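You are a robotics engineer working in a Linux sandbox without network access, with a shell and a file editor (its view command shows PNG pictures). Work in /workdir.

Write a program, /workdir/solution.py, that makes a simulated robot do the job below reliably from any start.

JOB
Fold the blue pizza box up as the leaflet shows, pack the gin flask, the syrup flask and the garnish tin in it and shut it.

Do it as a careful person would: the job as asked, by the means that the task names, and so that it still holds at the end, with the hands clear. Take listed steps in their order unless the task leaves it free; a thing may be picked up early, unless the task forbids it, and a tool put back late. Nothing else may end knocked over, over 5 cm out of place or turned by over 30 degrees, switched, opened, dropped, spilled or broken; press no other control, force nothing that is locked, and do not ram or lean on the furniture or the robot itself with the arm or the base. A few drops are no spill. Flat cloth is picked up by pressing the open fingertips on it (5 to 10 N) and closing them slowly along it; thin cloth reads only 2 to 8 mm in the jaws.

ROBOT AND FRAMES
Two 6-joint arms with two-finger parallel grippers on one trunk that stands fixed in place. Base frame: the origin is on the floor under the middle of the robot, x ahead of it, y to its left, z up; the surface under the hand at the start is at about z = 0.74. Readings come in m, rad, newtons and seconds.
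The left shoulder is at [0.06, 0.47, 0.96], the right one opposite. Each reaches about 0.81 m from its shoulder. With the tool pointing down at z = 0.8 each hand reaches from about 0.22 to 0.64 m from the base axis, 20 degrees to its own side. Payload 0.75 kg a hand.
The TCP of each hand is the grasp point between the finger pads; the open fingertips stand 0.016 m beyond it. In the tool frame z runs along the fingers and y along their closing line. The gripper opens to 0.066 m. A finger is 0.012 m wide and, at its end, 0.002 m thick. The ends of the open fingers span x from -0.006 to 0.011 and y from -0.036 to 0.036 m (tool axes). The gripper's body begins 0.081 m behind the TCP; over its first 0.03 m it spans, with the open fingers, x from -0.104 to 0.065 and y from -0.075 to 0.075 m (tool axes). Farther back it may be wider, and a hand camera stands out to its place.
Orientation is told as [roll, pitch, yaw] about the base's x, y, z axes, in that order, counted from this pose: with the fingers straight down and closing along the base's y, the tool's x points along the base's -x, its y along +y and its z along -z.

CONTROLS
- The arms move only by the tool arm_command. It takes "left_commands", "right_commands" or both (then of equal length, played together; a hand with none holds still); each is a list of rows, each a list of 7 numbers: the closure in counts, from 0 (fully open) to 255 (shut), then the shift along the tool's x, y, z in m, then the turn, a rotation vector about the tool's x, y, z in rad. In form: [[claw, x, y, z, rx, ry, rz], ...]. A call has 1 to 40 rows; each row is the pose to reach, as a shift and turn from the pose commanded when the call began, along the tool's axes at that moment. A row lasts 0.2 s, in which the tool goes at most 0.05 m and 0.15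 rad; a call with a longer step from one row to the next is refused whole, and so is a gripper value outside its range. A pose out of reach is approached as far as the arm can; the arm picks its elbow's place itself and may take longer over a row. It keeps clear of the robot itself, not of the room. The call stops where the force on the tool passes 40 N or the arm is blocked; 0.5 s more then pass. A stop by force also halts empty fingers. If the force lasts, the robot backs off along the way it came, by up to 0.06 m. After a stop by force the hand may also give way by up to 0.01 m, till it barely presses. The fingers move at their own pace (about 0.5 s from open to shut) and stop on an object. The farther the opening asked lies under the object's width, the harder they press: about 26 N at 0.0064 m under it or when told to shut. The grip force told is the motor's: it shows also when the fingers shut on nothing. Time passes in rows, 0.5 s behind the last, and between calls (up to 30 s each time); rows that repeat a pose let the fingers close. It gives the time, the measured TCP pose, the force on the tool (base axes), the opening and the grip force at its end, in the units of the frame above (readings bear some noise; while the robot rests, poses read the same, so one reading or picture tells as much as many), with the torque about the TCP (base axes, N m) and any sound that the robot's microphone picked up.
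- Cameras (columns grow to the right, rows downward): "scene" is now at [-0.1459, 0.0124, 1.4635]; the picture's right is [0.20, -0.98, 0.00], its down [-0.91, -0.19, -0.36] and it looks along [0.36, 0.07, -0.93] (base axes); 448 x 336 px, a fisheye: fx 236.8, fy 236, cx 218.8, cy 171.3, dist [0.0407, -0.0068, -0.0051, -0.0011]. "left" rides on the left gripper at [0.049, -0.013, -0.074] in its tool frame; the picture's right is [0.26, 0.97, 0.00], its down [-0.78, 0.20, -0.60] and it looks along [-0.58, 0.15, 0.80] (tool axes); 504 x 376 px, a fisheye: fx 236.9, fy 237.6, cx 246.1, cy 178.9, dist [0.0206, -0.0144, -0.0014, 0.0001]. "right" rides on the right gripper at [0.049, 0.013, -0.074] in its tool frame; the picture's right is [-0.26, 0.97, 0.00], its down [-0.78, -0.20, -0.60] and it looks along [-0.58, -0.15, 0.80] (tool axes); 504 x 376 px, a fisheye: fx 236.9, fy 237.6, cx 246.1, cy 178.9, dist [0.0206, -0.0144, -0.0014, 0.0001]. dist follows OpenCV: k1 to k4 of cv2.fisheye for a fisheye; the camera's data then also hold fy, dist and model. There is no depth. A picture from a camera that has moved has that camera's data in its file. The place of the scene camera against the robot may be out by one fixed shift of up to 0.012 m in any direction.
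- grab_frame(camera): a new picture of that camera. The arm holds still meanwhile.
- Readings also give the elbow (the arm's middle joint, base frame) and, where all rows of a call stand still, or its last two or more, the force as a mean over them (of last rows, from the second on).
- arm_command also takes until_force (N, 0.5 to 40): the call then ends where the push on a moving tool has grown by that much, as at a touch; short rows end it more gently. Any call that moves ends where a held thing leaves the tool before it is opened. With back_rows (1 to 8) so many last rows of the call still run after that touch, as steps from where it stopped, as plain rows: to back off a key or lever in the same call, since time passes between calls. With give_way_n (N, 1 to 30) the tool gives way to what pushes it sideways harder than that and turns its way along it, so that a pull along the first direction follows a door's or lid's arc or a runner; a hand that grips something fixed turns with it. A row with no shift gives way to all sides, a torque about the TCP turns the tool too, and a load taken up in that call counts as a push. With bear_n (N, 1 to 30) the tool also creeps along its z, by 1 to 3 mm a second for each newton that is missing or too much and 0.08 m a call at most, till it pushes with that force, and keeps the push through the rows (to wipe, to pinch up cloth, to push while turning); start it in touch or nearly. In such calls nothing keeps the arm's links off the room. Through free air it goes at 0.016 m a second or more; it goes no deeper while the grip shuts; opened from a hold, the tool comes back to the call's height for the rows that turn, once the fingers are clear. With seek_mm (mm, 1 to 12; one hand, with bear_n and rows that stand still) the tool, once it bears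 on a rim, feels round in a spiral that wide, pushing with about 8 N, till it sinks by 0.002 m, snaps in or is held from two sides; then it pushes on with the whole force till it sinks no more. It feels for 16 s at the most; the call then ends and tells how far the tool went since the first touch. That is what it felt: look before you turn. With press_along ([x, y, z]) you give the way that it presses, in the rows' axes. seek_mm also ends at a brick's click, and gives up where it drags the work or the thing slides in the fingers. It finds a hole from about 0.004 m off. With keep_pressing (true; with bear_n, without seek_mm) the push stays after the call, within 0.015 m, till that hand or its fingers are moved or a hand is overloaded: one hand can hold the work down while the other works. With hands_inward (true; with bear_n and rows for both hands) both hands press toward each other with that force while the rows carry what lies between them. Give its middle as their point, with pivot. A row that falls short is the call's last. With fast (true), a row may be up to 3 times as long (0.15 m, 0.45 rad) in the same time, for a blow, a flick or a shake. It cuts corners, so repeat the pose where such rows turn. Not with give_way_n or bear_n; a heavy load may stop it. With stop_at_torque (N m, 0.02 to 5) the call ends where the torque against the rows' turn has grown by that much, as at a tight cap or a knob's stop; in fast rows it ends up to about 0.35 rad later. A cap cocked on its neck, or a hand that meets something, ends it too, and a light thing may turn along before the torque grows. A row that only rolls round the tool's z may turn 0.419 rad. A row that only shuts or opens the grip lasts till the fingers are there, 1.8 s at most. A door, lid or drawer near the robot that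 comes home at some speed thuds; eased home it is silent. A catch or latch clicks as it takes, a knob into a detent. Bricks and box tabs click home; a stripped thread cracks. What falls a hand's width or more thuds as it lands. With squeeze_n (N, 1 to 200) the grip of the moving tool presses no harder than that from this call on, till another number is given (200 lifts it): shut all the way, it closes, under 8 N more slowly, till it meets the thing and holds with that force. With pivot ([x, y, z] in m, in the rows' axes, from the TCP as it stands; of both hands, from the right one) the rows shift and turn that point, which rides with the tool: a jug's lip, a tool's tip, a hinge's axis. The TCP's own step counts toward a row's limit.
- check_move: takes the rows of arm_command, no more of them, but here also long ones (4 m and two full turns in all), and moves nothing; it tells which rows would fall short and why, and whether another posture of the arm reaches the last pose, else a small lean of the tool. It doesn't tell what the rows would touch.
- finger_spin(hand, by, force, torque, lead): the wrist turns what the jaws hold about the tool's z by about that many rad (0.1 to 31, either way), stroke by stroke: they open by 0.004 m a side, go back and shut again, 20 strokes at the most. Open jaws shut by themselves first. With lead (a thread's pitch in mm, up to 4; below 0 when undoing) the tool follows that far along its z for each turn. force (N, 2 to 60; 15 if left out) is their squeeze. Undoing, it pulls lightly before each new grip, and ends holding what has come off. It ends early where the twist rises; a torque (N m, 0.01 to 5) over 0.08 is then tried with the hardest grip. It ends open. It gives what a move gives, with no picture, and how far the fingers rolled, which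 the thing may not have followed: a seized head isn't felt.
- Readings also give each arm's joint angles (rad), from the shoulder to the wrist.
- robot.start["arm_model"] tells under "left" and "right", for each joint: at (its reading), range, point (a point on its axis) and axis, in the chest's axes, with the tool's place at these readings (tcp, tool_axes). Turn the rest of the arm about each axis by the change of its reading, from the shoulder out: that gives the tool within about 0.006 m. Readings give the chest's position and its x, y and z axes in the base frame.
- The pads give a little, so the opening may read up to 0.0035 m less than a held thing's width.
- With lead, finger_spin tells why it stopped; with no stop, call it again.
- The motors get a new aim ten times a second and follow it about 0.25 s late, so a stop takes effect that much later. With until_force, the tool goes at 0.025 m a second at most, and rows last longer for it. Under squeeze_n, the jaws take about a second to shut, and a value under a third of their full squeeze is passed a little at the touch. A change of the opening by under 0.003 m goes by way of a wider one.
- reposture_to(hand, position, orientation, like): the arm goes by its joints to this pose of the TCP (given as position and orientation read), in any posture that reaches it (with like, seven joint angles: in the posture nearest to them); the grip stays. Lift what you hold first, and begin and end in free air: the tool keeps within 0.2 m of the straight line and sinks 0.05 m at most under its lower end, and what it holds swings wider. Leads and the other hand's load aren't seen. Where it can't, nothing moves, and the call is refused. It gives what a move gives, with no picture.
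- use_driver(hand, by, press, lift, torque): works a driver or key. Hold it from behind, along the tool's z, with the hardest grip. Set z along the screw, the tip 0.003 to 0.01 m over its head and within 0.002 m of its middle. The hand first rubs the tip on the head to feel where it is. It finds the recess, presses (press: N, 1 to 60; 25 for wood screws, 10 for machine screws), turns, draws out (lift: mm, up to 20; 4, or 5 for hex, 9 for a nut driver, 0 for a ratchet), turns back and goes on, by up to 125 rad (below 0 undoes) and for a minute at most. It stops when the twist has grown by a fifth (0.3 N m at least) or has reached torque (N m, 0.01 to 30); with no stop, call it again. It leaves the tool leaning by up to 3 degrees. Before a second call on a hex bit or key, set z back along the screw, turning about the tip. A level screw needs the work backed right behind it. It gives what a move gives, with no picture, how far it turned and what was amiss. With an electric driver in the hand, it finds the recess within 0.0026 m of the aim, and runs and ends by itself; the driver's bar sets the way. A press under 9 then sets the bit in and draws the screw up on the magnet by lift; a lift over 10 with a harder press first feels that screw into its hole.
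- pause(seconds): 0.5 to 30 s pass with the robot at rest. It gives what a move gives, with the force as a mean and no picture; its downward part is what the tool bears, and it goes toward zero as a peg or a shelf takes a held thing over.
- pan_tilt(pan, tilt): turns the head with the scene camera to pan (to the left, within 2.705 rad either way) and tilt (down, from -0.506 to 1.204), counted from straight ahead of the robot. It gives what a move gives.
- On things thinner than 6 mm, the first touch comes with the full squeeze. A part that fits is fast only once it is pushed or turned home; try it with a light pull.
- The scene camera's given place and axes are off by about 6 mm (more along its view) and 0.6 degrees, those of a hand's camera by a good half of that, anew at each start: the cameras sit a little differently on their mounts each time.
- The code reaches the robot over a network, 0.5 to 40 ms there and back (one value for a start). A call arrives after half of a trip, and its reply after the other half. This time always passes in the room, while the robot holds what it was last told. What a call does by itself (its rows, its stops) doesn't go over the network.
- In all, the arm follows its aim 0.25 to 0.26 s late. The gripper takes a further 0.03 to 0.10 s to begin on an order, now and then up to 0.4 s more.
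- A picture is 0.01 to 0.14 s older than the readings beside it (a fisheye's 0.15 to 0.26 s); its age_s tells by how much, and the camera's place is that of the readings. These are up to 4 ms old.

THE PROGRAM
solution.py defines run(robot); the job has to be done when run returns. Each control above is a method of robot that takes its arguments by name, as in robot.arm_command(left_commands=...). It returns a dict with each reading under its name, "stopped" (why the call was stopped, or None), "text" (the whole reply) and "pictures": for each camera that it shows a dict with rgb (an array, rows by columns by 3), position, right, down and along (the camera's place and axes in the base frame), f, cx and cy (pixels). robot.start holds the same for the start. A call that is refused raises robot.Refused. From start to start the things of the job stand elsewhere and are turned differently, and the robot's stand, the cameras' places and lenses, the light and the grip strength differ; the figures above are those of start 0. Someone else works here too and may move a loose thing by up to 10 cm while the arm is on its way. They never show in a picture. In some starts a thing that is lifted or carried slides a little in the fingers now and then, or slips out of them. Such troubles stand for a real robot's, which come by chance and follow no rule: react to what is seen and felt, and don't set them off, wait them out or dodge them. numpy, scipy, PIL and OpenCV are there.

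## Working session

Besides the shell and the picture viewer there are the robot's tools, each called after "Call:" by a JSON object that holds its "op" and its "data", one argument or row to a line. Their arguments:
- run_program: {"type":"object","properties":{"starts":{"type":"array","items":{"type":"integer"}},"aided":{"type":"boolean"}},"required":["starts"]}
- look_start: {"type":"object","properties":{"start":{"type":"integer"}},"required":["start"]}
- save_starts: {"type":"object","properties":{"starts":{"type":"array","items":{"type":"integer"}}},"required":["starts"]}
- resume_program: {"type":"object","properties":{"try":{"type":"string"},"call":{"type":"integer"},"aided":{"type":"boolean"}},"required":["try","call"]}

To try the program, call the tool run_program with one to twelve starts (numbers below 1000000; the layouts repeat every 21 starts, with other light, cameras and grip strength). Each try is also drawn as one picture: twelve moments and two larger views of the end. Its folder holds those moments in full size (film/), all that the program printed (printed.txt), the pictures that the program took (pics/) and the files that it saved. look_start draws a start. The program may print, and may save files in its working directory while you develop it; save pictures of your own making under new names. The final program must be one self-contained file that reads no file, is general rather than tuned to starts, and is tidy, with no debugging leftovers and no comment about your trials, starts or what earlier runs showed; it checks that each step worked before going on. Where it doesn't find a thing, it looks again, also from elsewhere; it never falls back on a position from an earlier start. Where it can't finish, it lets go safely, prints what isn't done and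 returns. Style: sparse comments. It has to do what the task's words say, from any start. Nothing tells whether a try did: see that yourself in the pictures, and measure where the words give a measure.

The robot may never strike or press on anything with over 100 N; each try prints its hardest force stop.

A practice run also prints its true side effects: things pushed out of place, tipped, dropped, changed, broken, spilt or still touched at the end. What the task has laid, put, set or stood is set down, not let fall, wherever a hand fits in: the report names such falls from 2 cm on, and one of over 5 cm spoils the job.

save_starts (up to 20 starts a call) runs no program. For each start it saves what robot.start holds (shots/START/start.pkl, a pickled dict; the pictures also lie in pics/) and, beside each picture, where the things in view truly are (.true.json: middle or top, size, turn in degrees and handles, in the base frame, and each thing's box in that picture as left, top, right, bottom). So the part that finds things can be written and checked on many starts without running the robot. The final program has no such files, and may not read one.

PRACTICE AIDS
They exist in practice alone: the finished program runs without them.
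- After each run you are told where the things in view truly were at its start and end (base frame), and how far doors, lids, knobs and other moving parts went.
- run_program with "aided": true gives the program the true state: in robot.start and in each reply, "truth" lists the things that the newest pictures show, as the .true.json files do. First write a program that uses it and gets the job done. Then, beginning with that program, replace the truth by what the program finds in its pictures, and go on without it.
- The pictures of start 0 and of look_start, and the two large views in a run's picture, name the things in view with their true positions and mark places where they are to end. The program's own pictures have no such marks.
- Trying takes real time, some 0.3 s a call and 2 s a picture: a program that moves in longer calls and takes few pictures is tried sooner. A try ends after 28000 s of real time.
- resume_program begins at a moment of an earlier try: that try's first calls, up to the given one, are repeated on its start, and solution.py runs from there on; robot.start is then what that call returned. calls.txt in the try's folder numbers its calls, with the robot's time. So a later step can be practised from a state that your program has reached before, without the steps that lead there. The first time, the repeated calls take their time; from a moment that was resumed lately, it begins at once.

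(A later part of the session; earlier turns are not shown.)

Call:
{"op": "run_program", "data": {
  "starts": [2012,2013,2014,2015,2016,2017,2018,2019,2020,2021,2022,2023]
}}

```text
start 2012: the program ran to its end; ended at 1052 s after 552 calls; force stops 0; side effects: none; picture: runs/097_start2012/film.png
truly, at the start (base frame, m): blue pizza box middle [0.37, -0.305, 0.741], turned -151.0 degrees; gin flask middle [0.338, -0.016, 0.751], turned -109.0 degrees; blue pizza box inside top [0.371, -0.307, 0.743], turned -151.0 degrees; syrup flask middle [0.527, 0.112, 0.751], turned 76.0 degrees; garnish tin middle [0.449, 0.031, 0.752], turned -33.0 degrees; blue pizza box left front ear middle [0.413, -0.141, 0.741], turned to -0.0 degrees (shut 90.0, open 0.0); blue pizza box inner wall middle [0.283, -0.148, 0.741], turned to 0.0 degrees (shut 90.0, open 0.0); blue pizza box wall top middle [0.297, -0.173, 0.741], turned to -0.0 degrees (shut 90.0, open 0.0); blue pizza box front wall middle [0.311, -0.198, 0.741], turned to -0.0 degrees (shut 90.0, open 0.0); blue pizza box back wall middle [0.429, -0.412, 0.741], turned to -0.0 degrees (shut 90.0, open 0.0); blue pizza box right back ear middle [0.326, -0.468, 0.741], turned to 0.0 degrees (shut 90.0, open 0.0); blue pizza box right side middle [0.267, -0.361, 0.741], turned to 0.0 degrees (shut 90.0, open 0.0); blue pizza box left back ear middle [0.531, -0.355, 0.741], turned to 0.0 degrees (shut 90.0, open 0.0); blue pizza box left side middle [0.472, -0.249, 0.741], turned to 0.0 degrees (shut 90.0, open 0.0); blue pizza box lid middle [0.485, -0.515, 0.741], turned to 0.0 degrees (shut 90.0, open 0.0); blue pizza box right front ear middle [0.208, -0.254, 0.741], turned to -0.0 degrees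 (shut 90.0, open 0.0)
truly, at the end (base frame, m): blue pizza box middle [0.363, -0.031, 0.741], turned -179.0 degrees; blue pizza box inside top [0.363, -0.033, 0.743], turned -179.0 degrees; blue pizza box wall top middle [0.361, 0.062, 0.793], turned to 82.1 degrees (shut 90.0, open 0.0); riser tube middle [0.49, 0.48, 0.831], turned -90.0 degrees; blue pizza box front wall middle [0.361, 0.065, 0.767], turned to 89.5 degrees (shut 90.0, open 0.0); siphon spout middle [0.492, 0.38, 0.778], turned -90.0 degrees; blue pizza box inner wall middle [0.361, 0.058, 0.768], turned to 97.0 degrees (shut 90.0, open 0.0); soda charger middle [0.49, 0.43, 0.778], turned -90.0 degrees; blue pizza box back wall middle [0.364, -0.128, 0.767], turned to 90.5 degrees (shut 90.0, open 0.0); drying block middle [0.49, 0.43, 0.76], turned -90.0 degrees
truly, parts that move: blue pizza box left front ear turns from 90 (shut) to 0 (open) degrees: -0 at the start, -74.1 to 138.6 on the way, 89.6 at the end; blue pizza box inner wall turns from 90 (shut) to 0 (open) degrees: 0 at the start, 0 to 109.7 on the way, 97 at the end; blue pizza box wall top turns from 90 (shut) to 0 (open) degrees: -0 at the start, -0.1 to 98.3 on the way, 82.1 at the end; blue pizza box front wall turns from 90 (shut) to 0 (open) degrees: -0 at the start, -6.3 to 90.5 on the way, 89.5 at the end; blue pizza box back wall turns from 90 (shut) to 0 (open) degrees: -0 at the start, -2.6 to 90.6 on the way, 90.5 at the end; blue pizza box right back ear turns from 90 (shut) to 0 (open) degrees: 0 at the start, -72.2 to 155.8 on the way, 92.7 at the end; blue pizza box right side turns from 90 (shut) to 0 (open) degrees: 0 at the start, 0 to 159.2 on the way, 91.5 at the end; blue pizza box left back ear turns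 from 90 (shut) to 0 (open) degrees: 0 at the start, -74 to 156 on the way, 92.7 at the end
The box is folded, packed and shut.

start 2013: the program ran to its end; ended at 1159 s after 610 calls; force stops 0; side effects: none; picture: runs/097_start2013/film.png
truly, at the start (base frame, m): blue pizza box middle [0.359, -0.283, 0.741], turned 143.0 degrees; gin flask middle [0.335, -0.041, 0.751], turned 72.0 degrees; blue pizza box inside top [0.358, -0.285, 0.743], turned 143.0 degrees; syrup flask middle [0.375, 0.103, 0.751], turned 160.0 degrees; garnish tin middle [0.591, -0.045, 0.752], turned -87.0 degrees; blue pizza box right front ear middle [0.34, -0.115, 0.741], turned to -0.0 degrees (shut 90.0, open 0.0); blue pizza box left back ear middle [0.377, -0.451, 0.741], turned to 0.0 degrees (shut 90.0, open 0.0); blue pizza box left side middle [0.452, -0.355, 0.741], turned to 0.0 degrees (shut 90.0, open 0.0); blue pizza box inner wall middle [0.468, -0.141, 0.741], turned to -0.0 degrees (shut 90.0, open 0.0); blue pizza box wall top middle [0.451, -0.164, 0.741], turned to -0.0 degrees (shut 90.0, open 0.0); blue pizza box back wall middle [0.284, -0.38, 0.741], turned to -0.0 degrees (shut 90.0, open 0.0); blue pizza box front wall middle [0.433, -0.186, 0.741], turned to -0.0 degrees (shut 90.0, open 0.0); blue pizza box left lid wing middle [0.296, -0.541, 0.741], turned to 0.0 degrees (shut 90.0, open 0.0); blue pizza box right side middle [0.266, -0.212, 0.741], turned to 0.0 degrees (shut 90.0, open 0.0); blue pizza box left front ear middle [0.526, -0.258, 0.741], turned to -0.0 degrees (shut 90.0, open 0.0); blue pizza box lid middle [0.213, -0.473, 0.741], turned to 0.0 degrees (shut 90.0, open 0.0)
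truly, at the end (base frame, m): blue pizza box middle [0.368, -0.039, 0.741], turned -179.0 degrees; blue pizza box inside top [0.368, -0.041, 0.743], turned -179.0 degrees; riser tube middle [0.49, 0.43, 0.831], turned -90.0 degrees; blue pizza box wall top middle [0.366, 0.055, 0.793], turned to 81.1 degrees (shut 90.0, open 0.0); siphon spout middle [0.492, 0.33, 0.778], turned -90.0 degrees; blue pizza box front wall middle [0.366, 0.058, 0.767], turned to 89.5 degrees (shut 90.0, open 0.0); blue pizza box inner wall middle [0.366, 0.051, 0.768], turned to 98.0 degrees (shut 90.0, open 0.0); drying block middle [0.49, 0.38, 0.76], turned -90.0 degrees; blue pizza box back wall middle [0.37, -0.135, 0.767], turned to 90.5 degrees (shut 90.0, open 0.0)
truly, parts that move: blue pizza box right front ear turns from 90 (shut) to 0 (open) degrees: -0 at the start, -68.7 to 143.7 on the way, 89.6 at the end; blue pizza box left back ear turns from 90 (shut) to 0 (open) degrees: 0 at the start, -77.2 to 154.9 on the way, 92 at the end; blue pizza box left side turns from 90 (shut) to 0 (open) degrees: 0 at the start, 0 to 160.7 on the way, 89.9 at the end; blue pizza box inner wall turns from 90 (shut) to 0 (open) degrees: -0 at the start, -0.2 to 110.3 on the way, 98 at the end; blue pizza box wall top turns from 90 (shut) to 0 (open) degrees: -0 at the start, -0.1 to 98.4 on the way, 81.1 at the end; blue pizza box back wall turns from 90 (shut) to 0 (open) degrees: -0 at the start, -2.6 to 90.6 on the way, 90.5 at the end; blue pizza box front wall turns from 90 (shut) to 0 (open) degrees: -0 at the start, -5.6 to 90.5 on the way, 89.5 at the end; blue pizza box left lid wing turns from 90 (shut) to 0 (open) degrees: 0 at the start, 0 to 105.4 on the way, 88 at the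 end
The box is folded, packed and shut.

start 2014: the program ran to its end; ended at 1034 s after 550 calls; force stops 1, the hardest at 40 N; side effects: none; picture: runs/097_start2014/film.png
truly, at the start (base frame, m): blue pizza box middle [0.442, -0.203, 0.741], turned -168.0 degrees; gin flask middle [0.455, 0.112, 0.751], turned -111.0 degrees; blue pizza box inside top [0.442, -0.204, 0.743], turned -168.0 degrees; syrup flask middle [0.427, 0.247, 0.751], turned -171.0 degrees; garnish tin middle [0.605, 0.12, 0.752], turned -20.0 degrees; blue pizza box right front ear middle [0.302, -0.106, 0.741], turned to -0.0 degrees (shut 90.0, open 0.0); blue pizza box front wall middle [0.417, -0.083, 0.741], turned to -0.0 degrees (shut 90.0, open 0.0); blue pizza box wall top middle [0.411, -0.055, 0.741], turned to -0.0 degrees (shut 90.0, open 0.0); blue pizza box inner wall middle [0.405, -0.027, 0.741], turned to 0.0 degrees (shut 90.0, open 0.0); blue pizza box right side middle [0.327, -0.226, 0.741], turned to 0.0 degrees (shut 90.0, open 0.0); blue pizza box left front ear middle [0.531, -0.059, 0.741], turned to -0.0 degrees (shut 90.0, open 0.0); blue pizza box left side middle [0.556, -0.179, 0.741], turned to 0.0 degrees (shut 90.0, open 0.0); blue pizza box right back ear middle [0.352, -0.346, 0.741], turned to 0.0 degrees (shut 90.0, open 0.0); blue pizza box back wall middle [0.467, -0.322, 0.741], turned to -0.0 degrees (shut 90.0, open 0.0); blue pizza box left back ear middle [0.581, -0.298, 0.741], turned to 0.0 degrees (shut 90.0, open 0.0); leaflet middle [0.741, -0.197, 0.873], turned -93.0 degrees
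truly, at the end (base frame, m): blue pizza box middle [0.36, -0.031, 0.741], turned -177.0 degrees; blue pizza box inside top [0.361, -0.033, 0.743], turned -177.0 degrees; blue pizza box wall top middle [0.356, 0.062, 0.793], turned to 81.2 degrees (shut 90.0, open 0.0); blue pizza box front wall middle [0.356, 0.066, 0.767], turned to 89.5 degrees (shut 90.0, open 0.0); blue pizza box inner wall middle [0.356, 0.059, 0.768], turned to 97.9 degrees (shut 90.0, open 0.0); blue pizza box back wall middle [0.365, -0.127, 0.767], turned to 90.5 degrees (shut 90.0, open 0.0)
truly, parts that move: blue pizza box right front ear turns from 90 (shut) to 0 (open) degrees: -0 at the start, -68.3 to 144.6 on the way, 89.6 at the end; blue pizza box front wall turns from 90 (shut) to 0 (open) degrees: -0 at the start, -3.3 to 90.5 on the way, 89.5 at the end; blue pizza box wall top turns from 90 (shut) to 0 (open) degrees: -0 at the start, -0.2 to 98.3 on the way, 81.2 at the end; blue pizza box inner wall turns from 90 (shut) to 0 (open) degrees: 0 at the start, 0 to 110.2 on the way, 97.9 at the end; blue pizza box right side turns from 90 (shut) to 0 (open) degrees: 0 at the start, 0 to 157.9 on the way, 91.4 at the end; blue pizza box left front ear turns from 90 (shut) to 0 (open) degrees: -0 at the start, -76.4 to 143.3 on the way, 89.6 at the end; blue pizza box left side turns from 90 (shut) to 0 (open) degrees: 0 at the start, 0 to 160.4 on the way, 89.9 at the end; blue pizza box right back ear turns from 90 (shut) to 0 (open) degrees: 0 at the start, -68.2 to 154 on the way, 91.5 at the end
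Could not pack the garnish tin this time: the left hand missed its hold.
The box is folded, packed and shut.

start 2015: the program ran to its end; ended at 1396 s after 784 calls; force stops 0; side effects: none; picture: runs/097_start2015/film.png
truly, at the start (base frame, m): blue pizza box middle [0.388, -0.287, 0.741], turned -159.0 degrees; gin flask middle [0.371, -0.018, 0.751], turned 178.0 degrees; blue pizza box inside top [0.389, -0.288, 0.743], turned -159.0 degrees; syrup flask middle [0.513, -0.073, 0.751], turned -35.0 degrees; garnish tin middle [0.614, -0.066, 0.752], turned -57.0 degrees; blue pizza box back wall middle [0.432, -0.401, 0.741], turned to -0.0 degrees (shut 90.0, open 0.0); blue pizza box right back ear middle [0.323, -0.442, 0.741], turned to 0.0 degrees (shut 90.0, open 0.0); blue pizza box inner wall middle [0.324, -0.119, 0.741], turned to 0.0 degrees (shut 90.0, open 0.0); blue pizza box right side middle [0.279, -0.329, 0.741], turned to 0.0 degrees (shut 90.0, open 0.0); blue pizza box wall top middle [0.334, -0.146, 0.741], turned to -0.0 degrees (shut 90.0, open 0.0); blue pizza box left back ear middle [0.541, -0.359, 0.741], turned to 0.0 degrees (shut 90.0, open 0.0); blue pizza box left front ear middle [0.454, -0.131, 0.741], turned to -0.0 degrees (shut 90.0, open 0.0); blue pizza box lid middle [0.474, -0.51, 0.741], turned to 0.0 degrees (shut 90.0, open 0.0); blue pizza box left side middle [0.498, -0.245, 0.741], turned to 0.0 degrees (shut 90.0, open 0.0); blue pizza box front wall middle [0.345, -0.173, 0.741], turned to -0.0 degrees (shut 90.0, open 0.0); blue pizza box right lid wing middle [0.375, -0.552, 0.741], turned to 0.0 degrees (shut 90.0, open 0.0)
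truly, at the end (base frame, m): blue pizza box middle [0.357, -0.031, 0.741], turned -179.0 degrees; blue pizza box inside top [0.357, -0.032, 0.743], turned -179.0 degrees; blue pizza box wall top middle [0.355, 0.063, 0.793], turned to 80.6 degrees (shut 90.0, open 0.0); riser tube middle [0.54, 0.38, 0.831], turned -90.0 degrees; blue pizza box front wall middle [0.355, 0.066, 0.767], turned to 89.5 degrees (shut 90.0, open 0.0); blue pizza box inner wall middle [0.355, 0.059, 0.768], turned to 98.5 degrees (shut 90.0, open 0.0); siphon spout middle [0.542, 0.28, 0.778], turned -90.0 degrees; soda charger middle [0.54, 0.33, 0.778], turned -90.0 degrees; blue pizza box back wall middle [0.359, -0.127, 0.767], turned to 90.5 degrees (shut 90.0, open 0.0)
truly, parts that move: blue pizza box back wall turns from 90 (shut) to 0 (open) degrees: -0 at the start, -2.7 to 90.6 on the way, 90.5 at the end; blue pizza box right back ear turns from 90 (shut) to 0 (open) degrees: 0 at the start, -71.1 to 155.2 on the way, 92.3 at the end; blue pizza box inner wall turns from 90 (shut) to 0 (open) degrees: 0 at the start, 0 to 110 on the way, 98.5 at the end; blue pizza box right side turns from 90 (shut) to 0 (open) degrees: 0 at the start, 0 to 158.8 on the way, 90.6 at the end; blue pizza box wall top turns from 90 (shut) to 0 (open) degrees: -0 at the start, -0.1 to 98.2 on the way, 80.6 at the end; blue pizza box left back ear turns from 90 (shut) to 0 (open) degrees: 0 at the start, -72 to 156.1 on the way, 92.8 at the end; blue pizza box left front ear turns from 90 (shut) to 0 (open) degrees: -0 at the start, -72 to 143.4 on the way, 89.6 at the end; blue pizza box lid turns from 90 (shut) to 0 (open) degrees: 0 at the start, -5.9 to 91.6 on the way, 91.6 at the end
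Could not lay the blank ready this time: the left hand missed its hold.
Could not pack the syrup flask this time: the left hand missed its hold.
The box is folded, packed and shut.

start 2016: the program ran to its end; ended at 986 s after 497 calls; force stops 0; side effects: none; picture: runs/097_start2016/film.png
truly, at the start (base frame, m): blue pizza box middle [0.417, -0.132, 0.741], turned 143.0 degrees; gin flask middle [0.437, 0.146, 0.751], turned 98.0 degrees; blue pizza box inside top [0.416, -0.133, 0.743], turned 143.0 degrees; syrup flask middle [0.529, 0.156, 0.751], turned -178.0 degrees; garnish tin middle [0.31, 0.158, 0.752], turned 1.0 degrees; blue pizza box right front ear middle [0.397, 0.036, 0.741], turned to -0.0 degrees (shut 90.0, open 0.0); blue pizza box right side middle [0.324, -0.062, 0.741], turned to 0.0 degrees (shut 90.0, open 0.0); blue pizza box right back ear middle [0.251, -0.159, 0.741], turned to 0.0 degrees (shut 90.0, open 0.0); blue pizza box back wall middle [0.344, -0.23, 0.741], turned to -0.0 degrees (shut 90.0, open 0.0); blue pizza box inner wall middle [0.525, 0.012, 0.741], turned to -0.0 degrees (shut 90.0, open 0.0); blue pizza box wall top middle [0.508, -0.011, 0.741], turned to -0.0 degrees (shut 90.0, open 0.0); blue pizza box right lid wing middle [0.186, -0.262, 0.741], turned to 0.0 degrees (shut 90.0, open 0.0); blue pizza box front wall middle [0.491, -0.034, 0.741], turned to -0.0 degrees (shut 90.0, open 0.0); blue pizza box lid middle [0.274, -0.323, 0.741], turned to -0.0 degrees (shut 90.0, open 0.0); blue pizza box left side middle [0.511, -0.202, 0.741], turned to 0.0 degrees (shut 90.0, open 0.0); siphon spout middle [0.542, 0.43, 0.778], turned -90.0 degrees
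truly, at the end (base frame, m): blue pizza box middle [0.356, -0.034, 0.741], turned -179.0 degrees; blue pizza box inside top [0.356, -0.035, 0.743], turned -179.0 degrees; blue pizza box wall top middle [0.354, 0.06, 0.793], turned to 81.1 degrees (shut 90.0, open 0.0); blue pizza box front wall middle [0.354, 0.063, 0.767], turned to 89.5 degrees (shut 90.0, open 0.0); blue pizza box inner wall middle [0.355, 0.056, 0.768], turned to 98.0 degrees (shut 90.0, open 0.0); blue pizza box back wall middle [0.357, -0.13, 0.767], turned to 90.5 degrees (shut 90.0, open 0.0)
truly, parts that move: blue pizza box right front ear turns from 90 (shut) to 0 (open) degrees: -0 at the start, -64.5 to 144.7 on the way, 89.6 at the end; blue pizza box right side turns from 90 (shut) to 0 (open) degrees: 0 at the start, 0 to 156.3 on the way, 91.5 at the end; blue pizza box right back ear turns from 90 (shut) to 0 (open) degrees: 0 at the start, -64.4 to 154.3 on the way, 91.8 at the end; blue pizza box back wall turns from 90 (shut) to 0 (open) degrees: -0 at the start, -2.6 to 90.6 on the way, 90.5 at the end; blue pizza box inner wall turns from 90 (shut) to 0 (open) degrees: -0 at the start, -0.1 to 110.5 on the way, 98 at the end; blue pizza box wall top turns from 90 (shut) to 0 (open) degrees: -0 at the start, -0.1 to 98.1 on the way, 81.1 at the end; blue pizza box right lid wing turns from 90 (shut) to 0 (open) degrees: 0 at the start, 0 to 116.3 on the way, 88.7 at the end; blue pizza box front wall turns from 90 (shut) to 0 (open) degrees: -0 at the start, -4 to 90.5 on the way, 89.5 at the end
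The box is folded, packed and shut.

start 2017: the program ran to its end; ended at 1037 s after 539 calls; force stops 0; side effects: none; picture: runs/097_start2017/film.png
truly, at the start (base frame, m): blue pizza box middle [0.417, -0.132, 0.741], turned -163.0 degrees; gin flask middle [0.307, 0.113, 0.751], turned 31.0 degrees; blue pizza box inside top [0.418, -0.134, 0.743], turned -163.0 degrees; syrup flask middle [0.411, 0.203, 0.751], turned -164.0 degrees; garnish tin middle [0.555, 0.18, 0.752], turned 32.0 degrees; blue pizza box right side middle [0.305, -0.168, 0.741], turned to 0.0 degrees (shut 90.0, open 0.0); blue pizza box back wall middle [0.454, -0.249, 0.741], turned to -0.0 degrees (shut 90.0, open 0.0); blue pizza box right back ear middle [0.342, -0.284, 0.741], turned to 0.0 degrees (shut 90.0, open 0.0); blue pizza box front wall middle [0.381, -0.016, 0.741], turned to -0.0 degrees (shut 90.0, open 0.0); blue pizza box right front ear middle [0.269, -0.051, 0.741], turned to -0.0 degrees (shut 90.0, open 0.0); blue pizza box left side middle [0.529, -0.097, 0.741], turned to 0.0 degrees (shut 90.0, open 0.0); siphon spout middle [0.542, 0.53, 0.778], turned -90.0 degrees; blue pizza box left back ear middle [0.565, -0.214, 0.741], turned to 0.0 degrees (shut 90.0, open 0.0); blue pizza box wall top middle [0.372, 0.012, 0.741], turned to -0.0 degrees (shut 90.0, open 0.0); blue pizza box lid middle [0.489, -0.361, 0.741], turned to 0.0 degrees (shut 90.0, open 0.0); blue pizza box right lid wing middle [0.388, -0.396, 0.741], turned to 0.0 degrees (shut 90.0, open 0.0)
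truly, at the end (base frame, m): blue pizza box middle [0.359, -0.035, 0.741], turned -177.0 degrees; blue pizza box inside top [0.359, -0.037, 0.743], turned -177.0 degrees; blue pizza box wall top middle [0.354, 0.058, 0.793], turned to 81.3 degrees (shut 90.0, open 0.0); blue pizza box front wall middle [0.354, 0.061, 0.767], turned to 89.5 degrees (shut 90.0, open 0.0); blue pizza box inner wall middle [0.354, 0.054, 0.768], turned to 97.8 degrees (shut 90.0, open 0.0); blue pizza box back wall middle [0.364, -0.132, 0.767], turned to 90.5 degrees (shut 90.0, open 0.0)
truly, parts that move: blue pizza box right side turns from 90 (shut) to 0 (open) degrees: 0 at the start, 0 to 158 on the way, 91.5 at the end; blue pizza box back wall turns from 90 (shut) to 0 (open) degrees: -0 at the start, -2.6 to 90.6 on the way, 90.5 at the end; blue pizza box right back ear turns from 90 (shut) to 0 (open) degrees: 0 at the start, -68.6 to 154.2 on the way, 91.7 at the end; blue pizza box front wall turns from 90 (shut) to 0 (open) degrees: -0 at the start, -2.6 to 90.5 on the way, 89.5 at the end; blue pizza box right front ear turns from 90 (shut) to 0 (open) degrees: -0 at the start, -68.7 to 144.7 on the way, 89.6 at the end; blue pizza box left side turns from 90 (shut) to 0 (open) degrees: 0 at the start, 0 to 158.6 on the way, 89.9 at the end; blue pizza box left back ear turns from 90 (shut) to 0 (open) degrees: 0 at the start, -71 to 156.2 on the way, 92.7 at the end; blue pizza box wall top turns from 90 (shut) to 0 (open) degrees: -0 at the start, -0.4 to 98.3 on the way, 81.3 at the end
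The box is folded, packed and shut.

start 2018: the program ran to its end; ended at 1159 s after 617 calls; force stops 0; side effects: none; picture: runs/097_start2018/film.png
truly, at the start (base frame, m): blue pizza box middle [0.329, -0.241, 0.741], turned 172.0 degrees; gin flask middle [0.393, 0.144, 0.751], turned 102.0 degrees; blue pizza box inside top [0.328, -0.243, 0.743], turned 172.0 degrees; syrup flask middle [0.372, 0.036, 0.751], turned 99.0 degrees; garnish tin middle [0.528, 0.018, 0.752], turned -57.0 degrees; blue pizza box left side middle [0.445, -0.257, 0.741], turned to 0.0 degrees (shut 90.0, open 0.0); blue pizza box front wall middle [0.346, -0.12, 0.741], turned to -0.0 degrees (shut 90.0, open 0.0); blue pizza box left front ear middle [0.462, -0.136, 0.741], turned to -0.0 degrees (shut 90.0, open 0.0); blue pizza box back wall middle [0.311, -0.362, 0.741], turned to -0.0 degrees (shut 90.0, open 0.0); blue pizza box left back ear middle [0.427, -0.378, 0.741], turned to 0.0 degrees (shut 90.0, open 0.0); blue pizza box wall top middle [0.35, -0.091, 0.741], turned to -0.0 degrees (shut 90.0, open 0.0); blue pizza box right side middle [0.213, -0.224, 0.741], turned to 0.0 degrees (shut 90.0, open 0.0); blue pizza box inner wall middle [0.354, -0.063, 0.741], turned to 0.0 degrees (shut 90.0, open 0.0); blue pizza box right front ear middle [0.23, -0.103, 0.741], turned to -0.0 degrees (shut 90.0, open 0.0); blue pizza box right back ear middle [0.196, -0.345, 0.741], turned to 0.0 degrees (shut 90.0, open 0.0); blue pizza box lid middle [0.295, -0.478, 0.741], turned to 0.0 degrees (shut 90.0, open 0.0)
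truly, at the end (base frame, m): blue pizza box middle [0.363, -0.043, 0.741], turned 177.0 degrees; blue pizza box inside top [0.363, -0.044, 0.743], turned 177.0 degrees; blue pizza box wall top middle [0.367, 0.051, 0.793], turned to 80.9 degrees (shut 90.0, open 0.0); riser tube middle [0.49, 0.48, 0.831], turned -90.0 degrees; siphon spout middle [0.492, 0.38, 0.778], turned -90.0 degrees; blue pizza box front wall middle [0.367, 0.054, 0.767], turned to 89.5 degrees (shut 90.0, open 0.0); blue pizza box inner wall middle [0.367, 0.047, 0.768], turned to 98.2 degrees (shut 90.0, open 0.0); blue pizza box back wall middle [0.359, -0.139, 0.767], turned to 90.5 degrees (shut 90.0, open 0.0); drying block middle [0.49, 0.43, 0.76], turned -90.0 degrees
truly, parts that move: blue pizza box left side turns from 90 (shut) to 0 (open) degrees: 0 at the start, 0 to 158.9 on the way, 89.5 at the end; blue pizza box front wall turns from 90 (shut) to 0 (open) degrees: -0 at the start, -3.3 to 90.5 on the way, 89.5 at the end; blue pizza box left front ear turns from 90 (shut) to 0 (open) degrees: -0 at the start, -71.4 to 144.3 on the way, 89.6 at the end; blue pizza box back wall turns from 90 (shut) to 0 (open) degrees: -0 at the start, -2.6 to 90.6 on the way, 90.5 at the end; blue pizza box left back ear turns from 90 (shut) to 0 (open) degrees: 0 at the start, -71.3 to 156.2 on the way, 92.5 at the end; blue pizza box wall top turns from 90 (shut) to 0 (open) degrees: -0 at the start, -0.2 to 98.1 on the way, 80.9 at the end; blue pizza box right side turns from 90 (shut) to 0 (open) degrees: 0 at the start, 0 to 157.8 on the way, 91.3 at the end; blue pizza box inner wall turns from 90 (shut) to 0 (open) degrees: 0 at the start, 0 to 110.7 on the way, 98.2 at the end
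Could not lay the blank ready this time: the left hand missed its hold.
The box is folded, packed and shut.

start 2019: the program ran to its end; ended at 984 s after 509 calls; force stops 0; side effects: none; picture: runs/097_start2019/film.png
truly, at the start (base frame, m): blue pizza box middle [0.352, -0.12, 0.741], turned 174.0 degrees; gin flask middle [0.299, 0.174, 0.751], turned 25.0 degrees; blue pizza box inside top [0.352, -0.122, 0.743], turned 174.0 degrees; syrup flask middle [0.47, 0.218, 0.751], turned -167.0 degrees; garnish tin middle [0.309, 0.311, 0.752], turned 52.0 degrees; blue pizza box inner wall middle [0.371, 0.059, 0.741], turned to 0.0 degrees (shut 90.0, open 0.0); blue pizza box wall top middle [0.368, 0.03, 0.741], turned to -0.0 degrees (shut 90.0, open 0.0); blue pizza box right side middle [0.236, -0.108, 0.741], turned to 0.0 degrees (shut 90.0, open 0.0); blue pizza box front wall middle [0.365, 0.002, 0.741], turned to -0.0 degrees (shut 90.0, open 0.0); blue pizza box right front ear middle [0.248, 0.014, 0.741], turned to -0.0 degrees (shut 90.0, open 0.0); blue pizza box left front ear middle [0.481, -0.01, 0.741], turned to -0.0 degrees (shut 90.0, open 0.0); blue pizza box right back ear middle [0.223, -0.229, 0.741], turned to 0.0 degrees (shut 90.0, open 0.0); blue pizza box back wall middle [0.34, -0.242, 0.741], turned to -0.0 degrees (shut 90.0, open 0.0); blue pizza box left side middle [0.469, -0.132, 0.741], turned to 0.0 degrees (shut 90.0, open 0.0); siphon spout middle [0.442, 0.53, 0.778], turned -90.0 degrees; blue pizza box left back ear middle [0.456, -0.253, 0.741], turned to 0.0 degrees (shut 90.0, open 0.0)
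truly, at the end (base frame, m): blue pizza box middle [0.357, -0.043, 0.741], turned -178.0 degrees; blue pizza box inside top [0.357, -0.044, 0.743], turned -178.0 degrees; blue pizza box wall top middle [0.353, 0.051, 0.793], turned to 81.2 degrees (shut 90.0, open 0.0); blue pizza box front wall middle [0.353, 0.054, 0.767], turned to 89.5 degrees (shut 90.0, open 0.0); blue pizza box inner wall middle [0.354, 0.047, 0.768], turned to 97.9 degrees (shut 90.0, open 0.0); blue pizza box back wall middle [0.361, -0.139, 0.767], turned to 90.5 degrees (shut 90.0, open 0.0); siphon spout middle [0.442, 0.53, 0.778], turned -90.0 degrees
truly, parts that move: blue pizza box inner wall turns from 90 (shut) to 0 (open) degrees: 0 at the start, 0 to 110.2 on the way, 97.9 at the end; blue pizza box wall top turns from 90 (shut) to 0 (open) degrees: -0 at the start, -0.2 to 98.3 on the way, 81.2 at the end; blue pizza box right side turns from 90 (shut) to 0 (open) degrees: 0 at the start, 0 to 158.1 on the way, 91.4 at the end; blue pizza box front wall turns from 90 (shut) to 0 (open) degrees: -0 at the start, -2.7 to 90.5 on the way, 89.5 at the end; blue pizza box right front ear turns from 90 (shut) to 0 (open) degrees: -0 at the start, -68.9 to 143.8 on the way, 89.6 at the end; blue pizza box left front ear turns from 90 (shut) to 0 (open) degrees: -0 at the start, -75.5 to 143.7 on the way, 89.6 at the end; blue pizza box right back ear turns from 90 (shut) to 0 (open) degrees: 0 at the start, -68.9 to 156.3 on the way, 92.8 at the end; blue pizza box back wall turns from 90 (shut) to 0 (open) degrees: -0 at the start, -2.7 to 90.6 on the way, 90.5 at the end
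The box is folded, packed and shut.

start 2020: the program ran to its end; ended at 1051 s after 545 calls; force stops 0; side effects: none; picture: runs/097_start2020/film.png
truly, at the start (base frame, m): blue pizza box middle [0.473, -0.176, 0.741], turned -161.0 degrees; gin flask middle [0.304, 0.15, 0.751], turned -132.0 degrees; blue pizza box inside top [0.474, -0.177, 0.743], turned -161.0 degrees; syrup flask middle [0.417, 0.061, 0.751], turned -45.0 degrees; garnish tin middle [0.536, 0.184, 0.752], turned 85.0 degrees; blue pizza box right front ear middle [0.322, -0.098, 0.741], turned to -0.0 degrees (shut 90.0, open 0.0); blue pizza box right side middle [0.362, -0.214, 0.741], turned to 0.0 degrees (shut 90.0, open 0.0); blue pizza box inner wall middle [0.414, -0.006, 0.741], turned to 0.0 degrees (shut 90.0, open 0.0); blue pizza box front wall middle [0.433, -0.06, 0.741], turned to -0.0 degrees (shut 90.0, open 0.0); blue pizza box wall top middle [0.424, -0.033, 0.741], turned to -0.0 degrees (shut 90.0, open 0.0); siphon spout middle [0.492, 0.43, 0.778], turned -90.0 degrees; blue pizza box right back ear middle [0.402, -0.329, 0.741], turned to 0.0 degrees (shut 90.0, open 0.0); blue pizza box left front ear middle [0.544, -0.022, 0.741], turned to -0.0 degrees (shut 90.0, open 0.0); blue pizza box back wall middle [0.513, -0.291, 0.741], turned to -0.0 degrees (shut 90.0, open 0.0); soda charger middle [0.49, 0.48, 0.778], turned -90.0 degrees; riser tube middle [0.49, 0.53, 0.831], turned -90.0 degrees
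truly, at the end (base frame, m): blue pizza box middle [0.366, -0.04, 0.741], turned -180.0 degrees; blue pizza box inside top [0.366, -0.042, 0.743], turned -180.0 degrees; blue pizza box wall top middle [0.366, 0.054, 0.793], turned to 83.6 degrees (shut 90.0, open 0.0); blue pizza box front wall middle [0.366, 0.057, 0.767], turned to 89.5 degrees (shut 90.0, open 0.0); blue pizza box inner wall middle [0.366, 0.05, 0.768], turned to 95.5 degrees (shut 90.0, open 0.0); siphon spout middle [0.492, 0.43, 0.778], turned -90.0 degrees; riser tube middle [0.49, 0.53, 0.831], turned -90.0 degrees; blue pizza box back wall middle [0.367, -0.136, 0.767], turned to 90.5 degrees (shut 90.0, open 0.0)
truly, parts that move: blue pizza box right front ear turns from 90 (shut) to 0 (open) degrees: -0 at the start, -67.1 to 143.7 on the way, 89.6 at the end; blue pizza box right side turns from 90 (shut) to 0 (open) degrees: 0 at the start, 0 to 157.5 on the way, 89.7 at the end; blue pizza box inner wall turns from 90 (shut) to 0 (open) degrees: 0 at the start, 0 to 109.7 on the way, 95.5 at the end; blue pizza box front wall turns from 90 (shut) to 0 (open) degrees: -0 at the start, -2.7 to 90.5 on the way, 89.5 at the end; blue pizza box wall top turns from 90 (shut) to 0 (open) degrees: -0 at the start, -0.2 to 98.5 on the way, 83.6 at the end; blue pizza box right back ear turns from 90 (shut) to 0 (open) degrees: 0 at the start, -67.1 to 157.2 on the way, 93.5 at the end; blue pizza box left front ear turns from 90 (shut) to 0 (open) degrees: -0 at the start, -74.1 to 145.7 on the way, 89.6 at the end; blue pizza box back wall turns from 90 (shut) to 0 (open) degrees: -0 at the start, -2.6 to 90.6 on the way, 90.5 at the end
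The box is folded, packed and shut.

start 2021: the program ran to its end; ended at 1177 s after 639 calls; force stops 7, the hardest at 40 N; side effects: none; picture: runs/097_start2021/film.png
truly, at the start (base frame, m): blue pizza box middle [0.405, -0.28, 0.741], turned 159.0 degrees; gin flask middle [0.436, 0.019, 0.751], turned 70.0 degrees; blue pizza box inside top [0.405, -0.282, 0.743], turned 159.0 degrees; syrup flask middle [0.577, 0.044, 0.751], turned -108.0 degrees; garnish tin middle [0.573, -0.047, 0.752], turned -20.0 degrees; blue pizza box left back ear middle [0.472, -0.435, 0.741], turned to 0.0 degrees (shut 90.0, open 0.0); blue pizza box back wall middle [0.362, -0.395, 0.741], turned to -0.0 degrees (shut 90.0, open 0.0); blue pizza box left side middle [0.515, -0.322, 0.741], turned to 0.0 degrees (shut 90.0, open 0.0); leaflet middle [0.701, -0.413, 0.873], turned -90.0 degrees; blue pizza box right front ear middle [0.339, -0.125, 0.741], turned to -0.0 degrees (shut 90.0, open 0.0); blue pizza box lid middle [0.321, -0.504, 0.741], turned to 0.0 degrees (shut 90.0, open 0.0); blue pizza box left lid wing middle [0.42, -0.545, 0.741], turned to 0.0 degrees (shut 90.0, open 0.0); blue pizza box right back ear middle [0.253, -0.353, 0.741], turned to 0.0 degrees (shut 90.0, open 0.0); blue pizza box right side middle [0.295, -0.239, 0.741], turned to 0.0 degrees (shut 90.0, open 0.0); blue pizza box left front ear middle [0.558, -0.207, 0.741], turned to -0.0 degrees (shut 90.0, open 0.0); blue pizza box front wall middle [0.448, -0.166, 0.741], turned to -0.0 degrees (shut 90.0, open 0.0)
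truly, at the end (base frame, m): blue pizza box middle [0.352, -0.022, 0.741], turned -177.0 degrees; blue pizza box inside top [0.352, -0.024, 0.743], turned -177.0 degrees; blue pizza box wall top middle [0.348, 0.071, 0.793], turned to 81.2 degrees (shut 90.0, open 0.0); blue pizza box front wall middle [0.348, 0.074, 0.767], turned to 89.5 degrees (shut 90.0, open 0.0); blue pizza box inner wall middle [0.348, 0.067, 0.768], turned to 97.9 degrees (shut 90.0, open 0.0); siphon spout middle [0.542, 0.33, 0.778], turned -90.0 degrees; blue pizza box lid middle [0.352, -0.028, 0.789], turned to 92.5 degrees (shut 90.0, open 0.0)
truly, parts that move: blue pizza box left back ear turns from 90 (shut) to 0 (open) degrees: 0 at the start, -51 to 155.6 on the way, 92.5 at the end; blue pizza box back wall turns from 90 (shut) to 0 (open) degrees: -0 at the start, -2.5 to 90.6 on the way, 89.5 at the end; blue pizza box left side turns from 90 (shut) to 0 (open) degrees: 0 at the start, 0 to 152.4 on the way, 90 at the end; blue pizza box right front ear turns from 90 (shut) to 0 (open) degrees: -0 at the start, -71.8 to 145.9 on the way, 89.6 at the end; blue pizza box lid turns from 90 (shut) to 0 (open) degrees: 0 at the start, -5.2 to 92.5 on the way, 92.5 at the end; blue pizza box left lid wing turns from 90 (shut) to 0 (open) degrees: 0 at the start, 0 to 113.3 on the way, 88 at the end; blue pizza box right back ear turns from 90 (shut) to 0 (open) degrees: 0 at the start, -71.8 to 154.9 on the way, 92.2 at the end; blue pizza box right side turns from 90 (shut) to 0 (open) degrees: 0 at the start, 0 to 159 on the way, 91.5 at the end
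Could not lay the blank ready this time: stopped in row 6 (right hand): the force on the tool passed its limit at 40 N (the readings are from after the stop); the commanded pose is now the measured one.
Could not lay the blank ready this time: stopped in row 7 (right hand): the force on the tool passed its limit at 40 N (the readings are from after the stop); the commanded pose is now the measured one.
Could not lay the blank ready this time: stopped in row 5 (right hand): the force on the tool passed its limit at 40 N (the readings are from after the stop); the commanded pose is now the measured one.
The box is folded, packed and shut.

start 2022: the program ran to its end; ended at 1114 s after 577 calls; force stops 0; side effects: none; picture: runs/097_start2022/film.png
truly, at the start (base frame, m): blue pizza box middle [0.345, -0.154, 0.741], turned -151.0 degrees; gin flask middle [0.403, 0.104, 0.751], turned 162.0 degrees; blue pizza box inside top [0.346, -0.155, 0.743], turned -151.0 degrees; syrup flask middle [0.566, -0.017, 0.751], turned -108.0 degrees; garnish tin middle [0.49, 0.144, 0.752], turned -61.0 degrees; blue pizza box left front ear middle [0.387, 0.011, 0.741], turned to -0.0 degrees (shut 90.0, open 0.0); blue pizza box back wall middle [0.405, -0.26, 0.741], turned to -0.0 degrees (shut 90.0, open 0.0); siphon spout middle [0.492, 0.38, 0.778], turned -90.0 degrees; blue pizza box left side middle [0.447, -0.096, 0.741], turned to 0.0 degrees (shut 90.0, open 0.0); blue pizza box right side middle [0.243, -0.211, 0.741], turned to 0.0 degrees (shut 90.0, open 0.0); blue pizza box left back ear middle [0.507, -0.202, 0.741], turned to 0.0 degrees (shut 90.0, open 0.0); blue pizza box inner wall middle [0.257, 0.003, 0.741], turned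 to 0.0 degrees (shut 90.0, open 0.0); blue pizza box right back ear middle [0.303, -0.317, 0.741], turned to 0.0 degrees (shut 90.0, open 0.0); blue pizza box wall top middle [0.271, -0.022, 0.741], turned to -0.0 degrees (shut 90.0, open 0.0); blue pizza box front wall middle [0.285, -0.047, 0.741], turned to -0.0 degrees (shut 90.0, open 0.0); soda charger middle [0.49, 0.43, 0.778], turned -90.0 degrees
truly, at the end (base frame, m): blue pizza box middle [0.359, -0.04, 0.741], turned -179.0 degrees; blue pizza box inside top [0.359, -0.041, 0.743], turned -179.0 degrees; blue pizza box wall top middle [0.357, 0.054, 0.793], turned to 82.0 degrees (shut 90.0, open 0.0); riser tube middle [0.49, 0.48, 0.831], turned -90.0 degrees; siphon spout middle [0.492, 0.38, 0.778], turned -90.0 degrees; blue pizza box front wall middle [0.357, 0.057, 0.767], turned to 89.5 degrees (shut 90.0, open 0.0); blue pizza box inner wall middle [0.358, 0.05, 0.768], turned to 97.1 degrees (shut 90.0, open 0.0); soda charger middle [0.49, 0.43, 0.778], turned -90.0 degrees; blue pizza box back wall middle [0.36, -0.136, 0.767], turned to 90.5 degrees (shut 90.0, open 0.0); drying block middle [0.49, 0.43, 0.76], turned -90.0 degrees
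truly, parts that move: blue pizza box left front ear turns from 90 (shut) to 0 (open) degrees: -0 at the start, -75.4 to 141.9 on the way, 89.6 at the end; blue pizza box back wall turns from 90 (shut) to 0 (open) degrees: -0 at the start, -2.8 to 90.6 on the way, 90.5 at the end; blue pizza box left side turns from 90 (shut) to 0 (open) degrees: 0 at the start, 0 to 160.1 on the way, 90 at the end; blue pizza box right side turns from 90 (shut) to 0 (open) degrees: 0 at the start, 0 to 155.8 on the way, 89.6 at the end; blue pizza box left back ear turns from 90 (shut) to 0 (open) degrees: 0 at the start, -75.4 to 155.8 on the way, 92.6 at the end; blue pizza box inner wall turns from 90 (shut) to 0 (open) degrees: 0 at the start, 0 to 109.3 on the way, 97.1 at the end; blue pizza box right back ear turns from 90 (shut) to 0 (open) degrees: 0 at the start, -62 to 155.3 on the way, 92.3 at the end; blue pizza box wall top turns from 90 (shut) to 0 (open) degrees: -0 at the start, -0.5 to 98.1 on the way, 82 at the end
Could not pack the syrup flask this time: the left hand missed its hold.
The box is folded, packed and shut.

start 2023: the program ran to its end; ended at 1423 s after 746 calls; force stops 4, the hardest at 44 N; side effects: none; picture: runs/097_start2023/film.png
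truly, at the start (base frame, m): blue pizza box middle [0.445, -0.097, 0.741], turned -167.0 degrees; gin flask middle [0.304, 0.135, 0.751], turned 140.0 degrees; blue pizza box inside top [0.445, -0.099, 0.743], turned -167.0 degrees; syrup flask middle [0.336, 0.238, 0.751], turned 76.0 degrees; garnish tin middle [0.448, 0.203, 0.752], turned 19.0 degrees; blue pizza box inner wall middle [0.404, 0.077, 0.741], turned to 0.0 degrees (shut 90.0, open 0.0); blue pizza box right front ear middle [0.303, -0.005, 0.741], turned to -0.0 degrees (shut 90.0, open 0.0); blue pizza box right side middle [0.331, -0.124, 0.741], turned to 0.0 degrees (shut 90.0, open 0.0); blue pizza box wall top middle [0.411, 0.05, 0.741], turned to -0.0 degrees (shut 90.0, open 0.0); blue pizza box front wall middle [0.417, 0.022, 0.741], turned to -0.0 degrees (shut 90.0, open 0.0); blue pizza box left front ear middle [0.531, 0.048, 0.741], turned to -0.0 degrees (shut 90.0, open 0.0); blue pizza box right back ear middle [0.359, -0.243, 0.741], turned to 0.0 degrees (shut 90.0, open 0.0); siphon spout middle [0.492, 0.48, 0.778], turned -90.0 degrees; blue pizza box back wall middle [0.473, -0.217, 0.741], turned to -0.0 degrees (shut 90.0, open 0.0); riser tube middle [0.49, 0.58, 0.831], turned -90.0 degrees; blue pizza box left side middle [0.559, -0.071, 0.741], turned to 0.0 degrees (shut 90.0, open 0.0)
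truly, at the end (base frame, m): blue pizza box middle [0.37, -0.004, 0.741], turned -175.0 degrees; gin flask middle [0.409, 0.027, 0.754], turned -175.0 degrees; blue pizza box lid flap middle [0.363, 0.081, 0.813], turned to 93.4 degrees (shut 90.0, open 0.0); blue pizza box wall top middle [0.362, 0.089, 0.792], turned to 94.8 degrees (shut 90.0, open 0.0); blue pizza box front wall middle [0.362, 0.092, 0.767], turned to 89.5 degrees (shut 90.0, open 0.0); blue pizza box inner wall middle [0.362, 0.085, 0.767], turned to 84.3 degrees (shut 90.0, open 0.0); blue pizza box right lid wing middle [0.282, -0.011, 0.794], turned to 87.8 degrees (shut 90.0, open 0.0); blue pizza box lid middle [0.37, -0.011, 0.813], turned to 76.8 degrees (shut 90.0, open 0.0); siphon spout middle [0.492, 0.48, 0.778], turned -90.0 degrees; blue pizza box right side middle [0.278, -0.012, 0.767], turned to 89.8 degrees (shut 90.0, open 0.0)
truly, parts that move: blue pizza box inner wall turns from 90 (shut) to 0 (open) degrees: 0 at the start, 0 to 109.4 on the way, 84.3 at the end; blue pizza box right front ear turns from 90 (shut) to 0 (open) degrees: -0 at the start, -59.7 to 143.6 on the way, 89.6 at the end; blue pizza box right side turns from 90 (shut) to 0 (open) degrees: 0 at the start, 0 to 155.2 on the way, 89.8 at the end; blue pizza box wall top turns from 90 (shut) to 0 (open) degrees: -0 at the start, -0.2 to 98.4 on the way, 94.8 at the end; blue pizza box front wall turns from 90 (shut) to 0 (open) degrees: -0 at the start, -3.1 to 90.5 on the way, 89.5 at the end; blue pizza box left front ear turns from 90 (shut) to 0 (open) degrees: -0 at the start, -75.6 to 145 on the way, 89.6 at the end; blue pizza box right back ear turns from 90 (shut) to 0 (open) degrees: 0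 at the start, -59.7 to 155.4 on the way, 89.4 at the end; blue pizza box back wall turns from 90 (shut) to 0 (open) degrees: -0 at the start, -2.7 to 90.6 on the way, 90.1 at the end
Could not shut the lid this time: the box is not where it was.
Could not shut the lid this time: stopped in row 4 (right hand): the force on the tool passed its limit at 40 N (the readings are from after the stop); the commanded pose is now the measured one.
Could not shut the lid this time: the right hand cannot reach [0.454 0.016 0.831].
Could not shut the lid this time: the right hand cannot reach [0.454 0.017 0.831].
Could not shut the lid this time: the right hand cannot reach [0.454 0.015 0.831].
Could not shut the lid this time: the right hand cannot reach [0.454 0.015 0.831].
Could not shut the lid this time: the right hand cannot reach [0.454 0.015 0.831].
Could not shut the lid this time: the right hand cannot reach [0.454 0.014 0.831].
Not done: shut the lid (the right hand cannot reach [0.454 0.014 0.831]).
```

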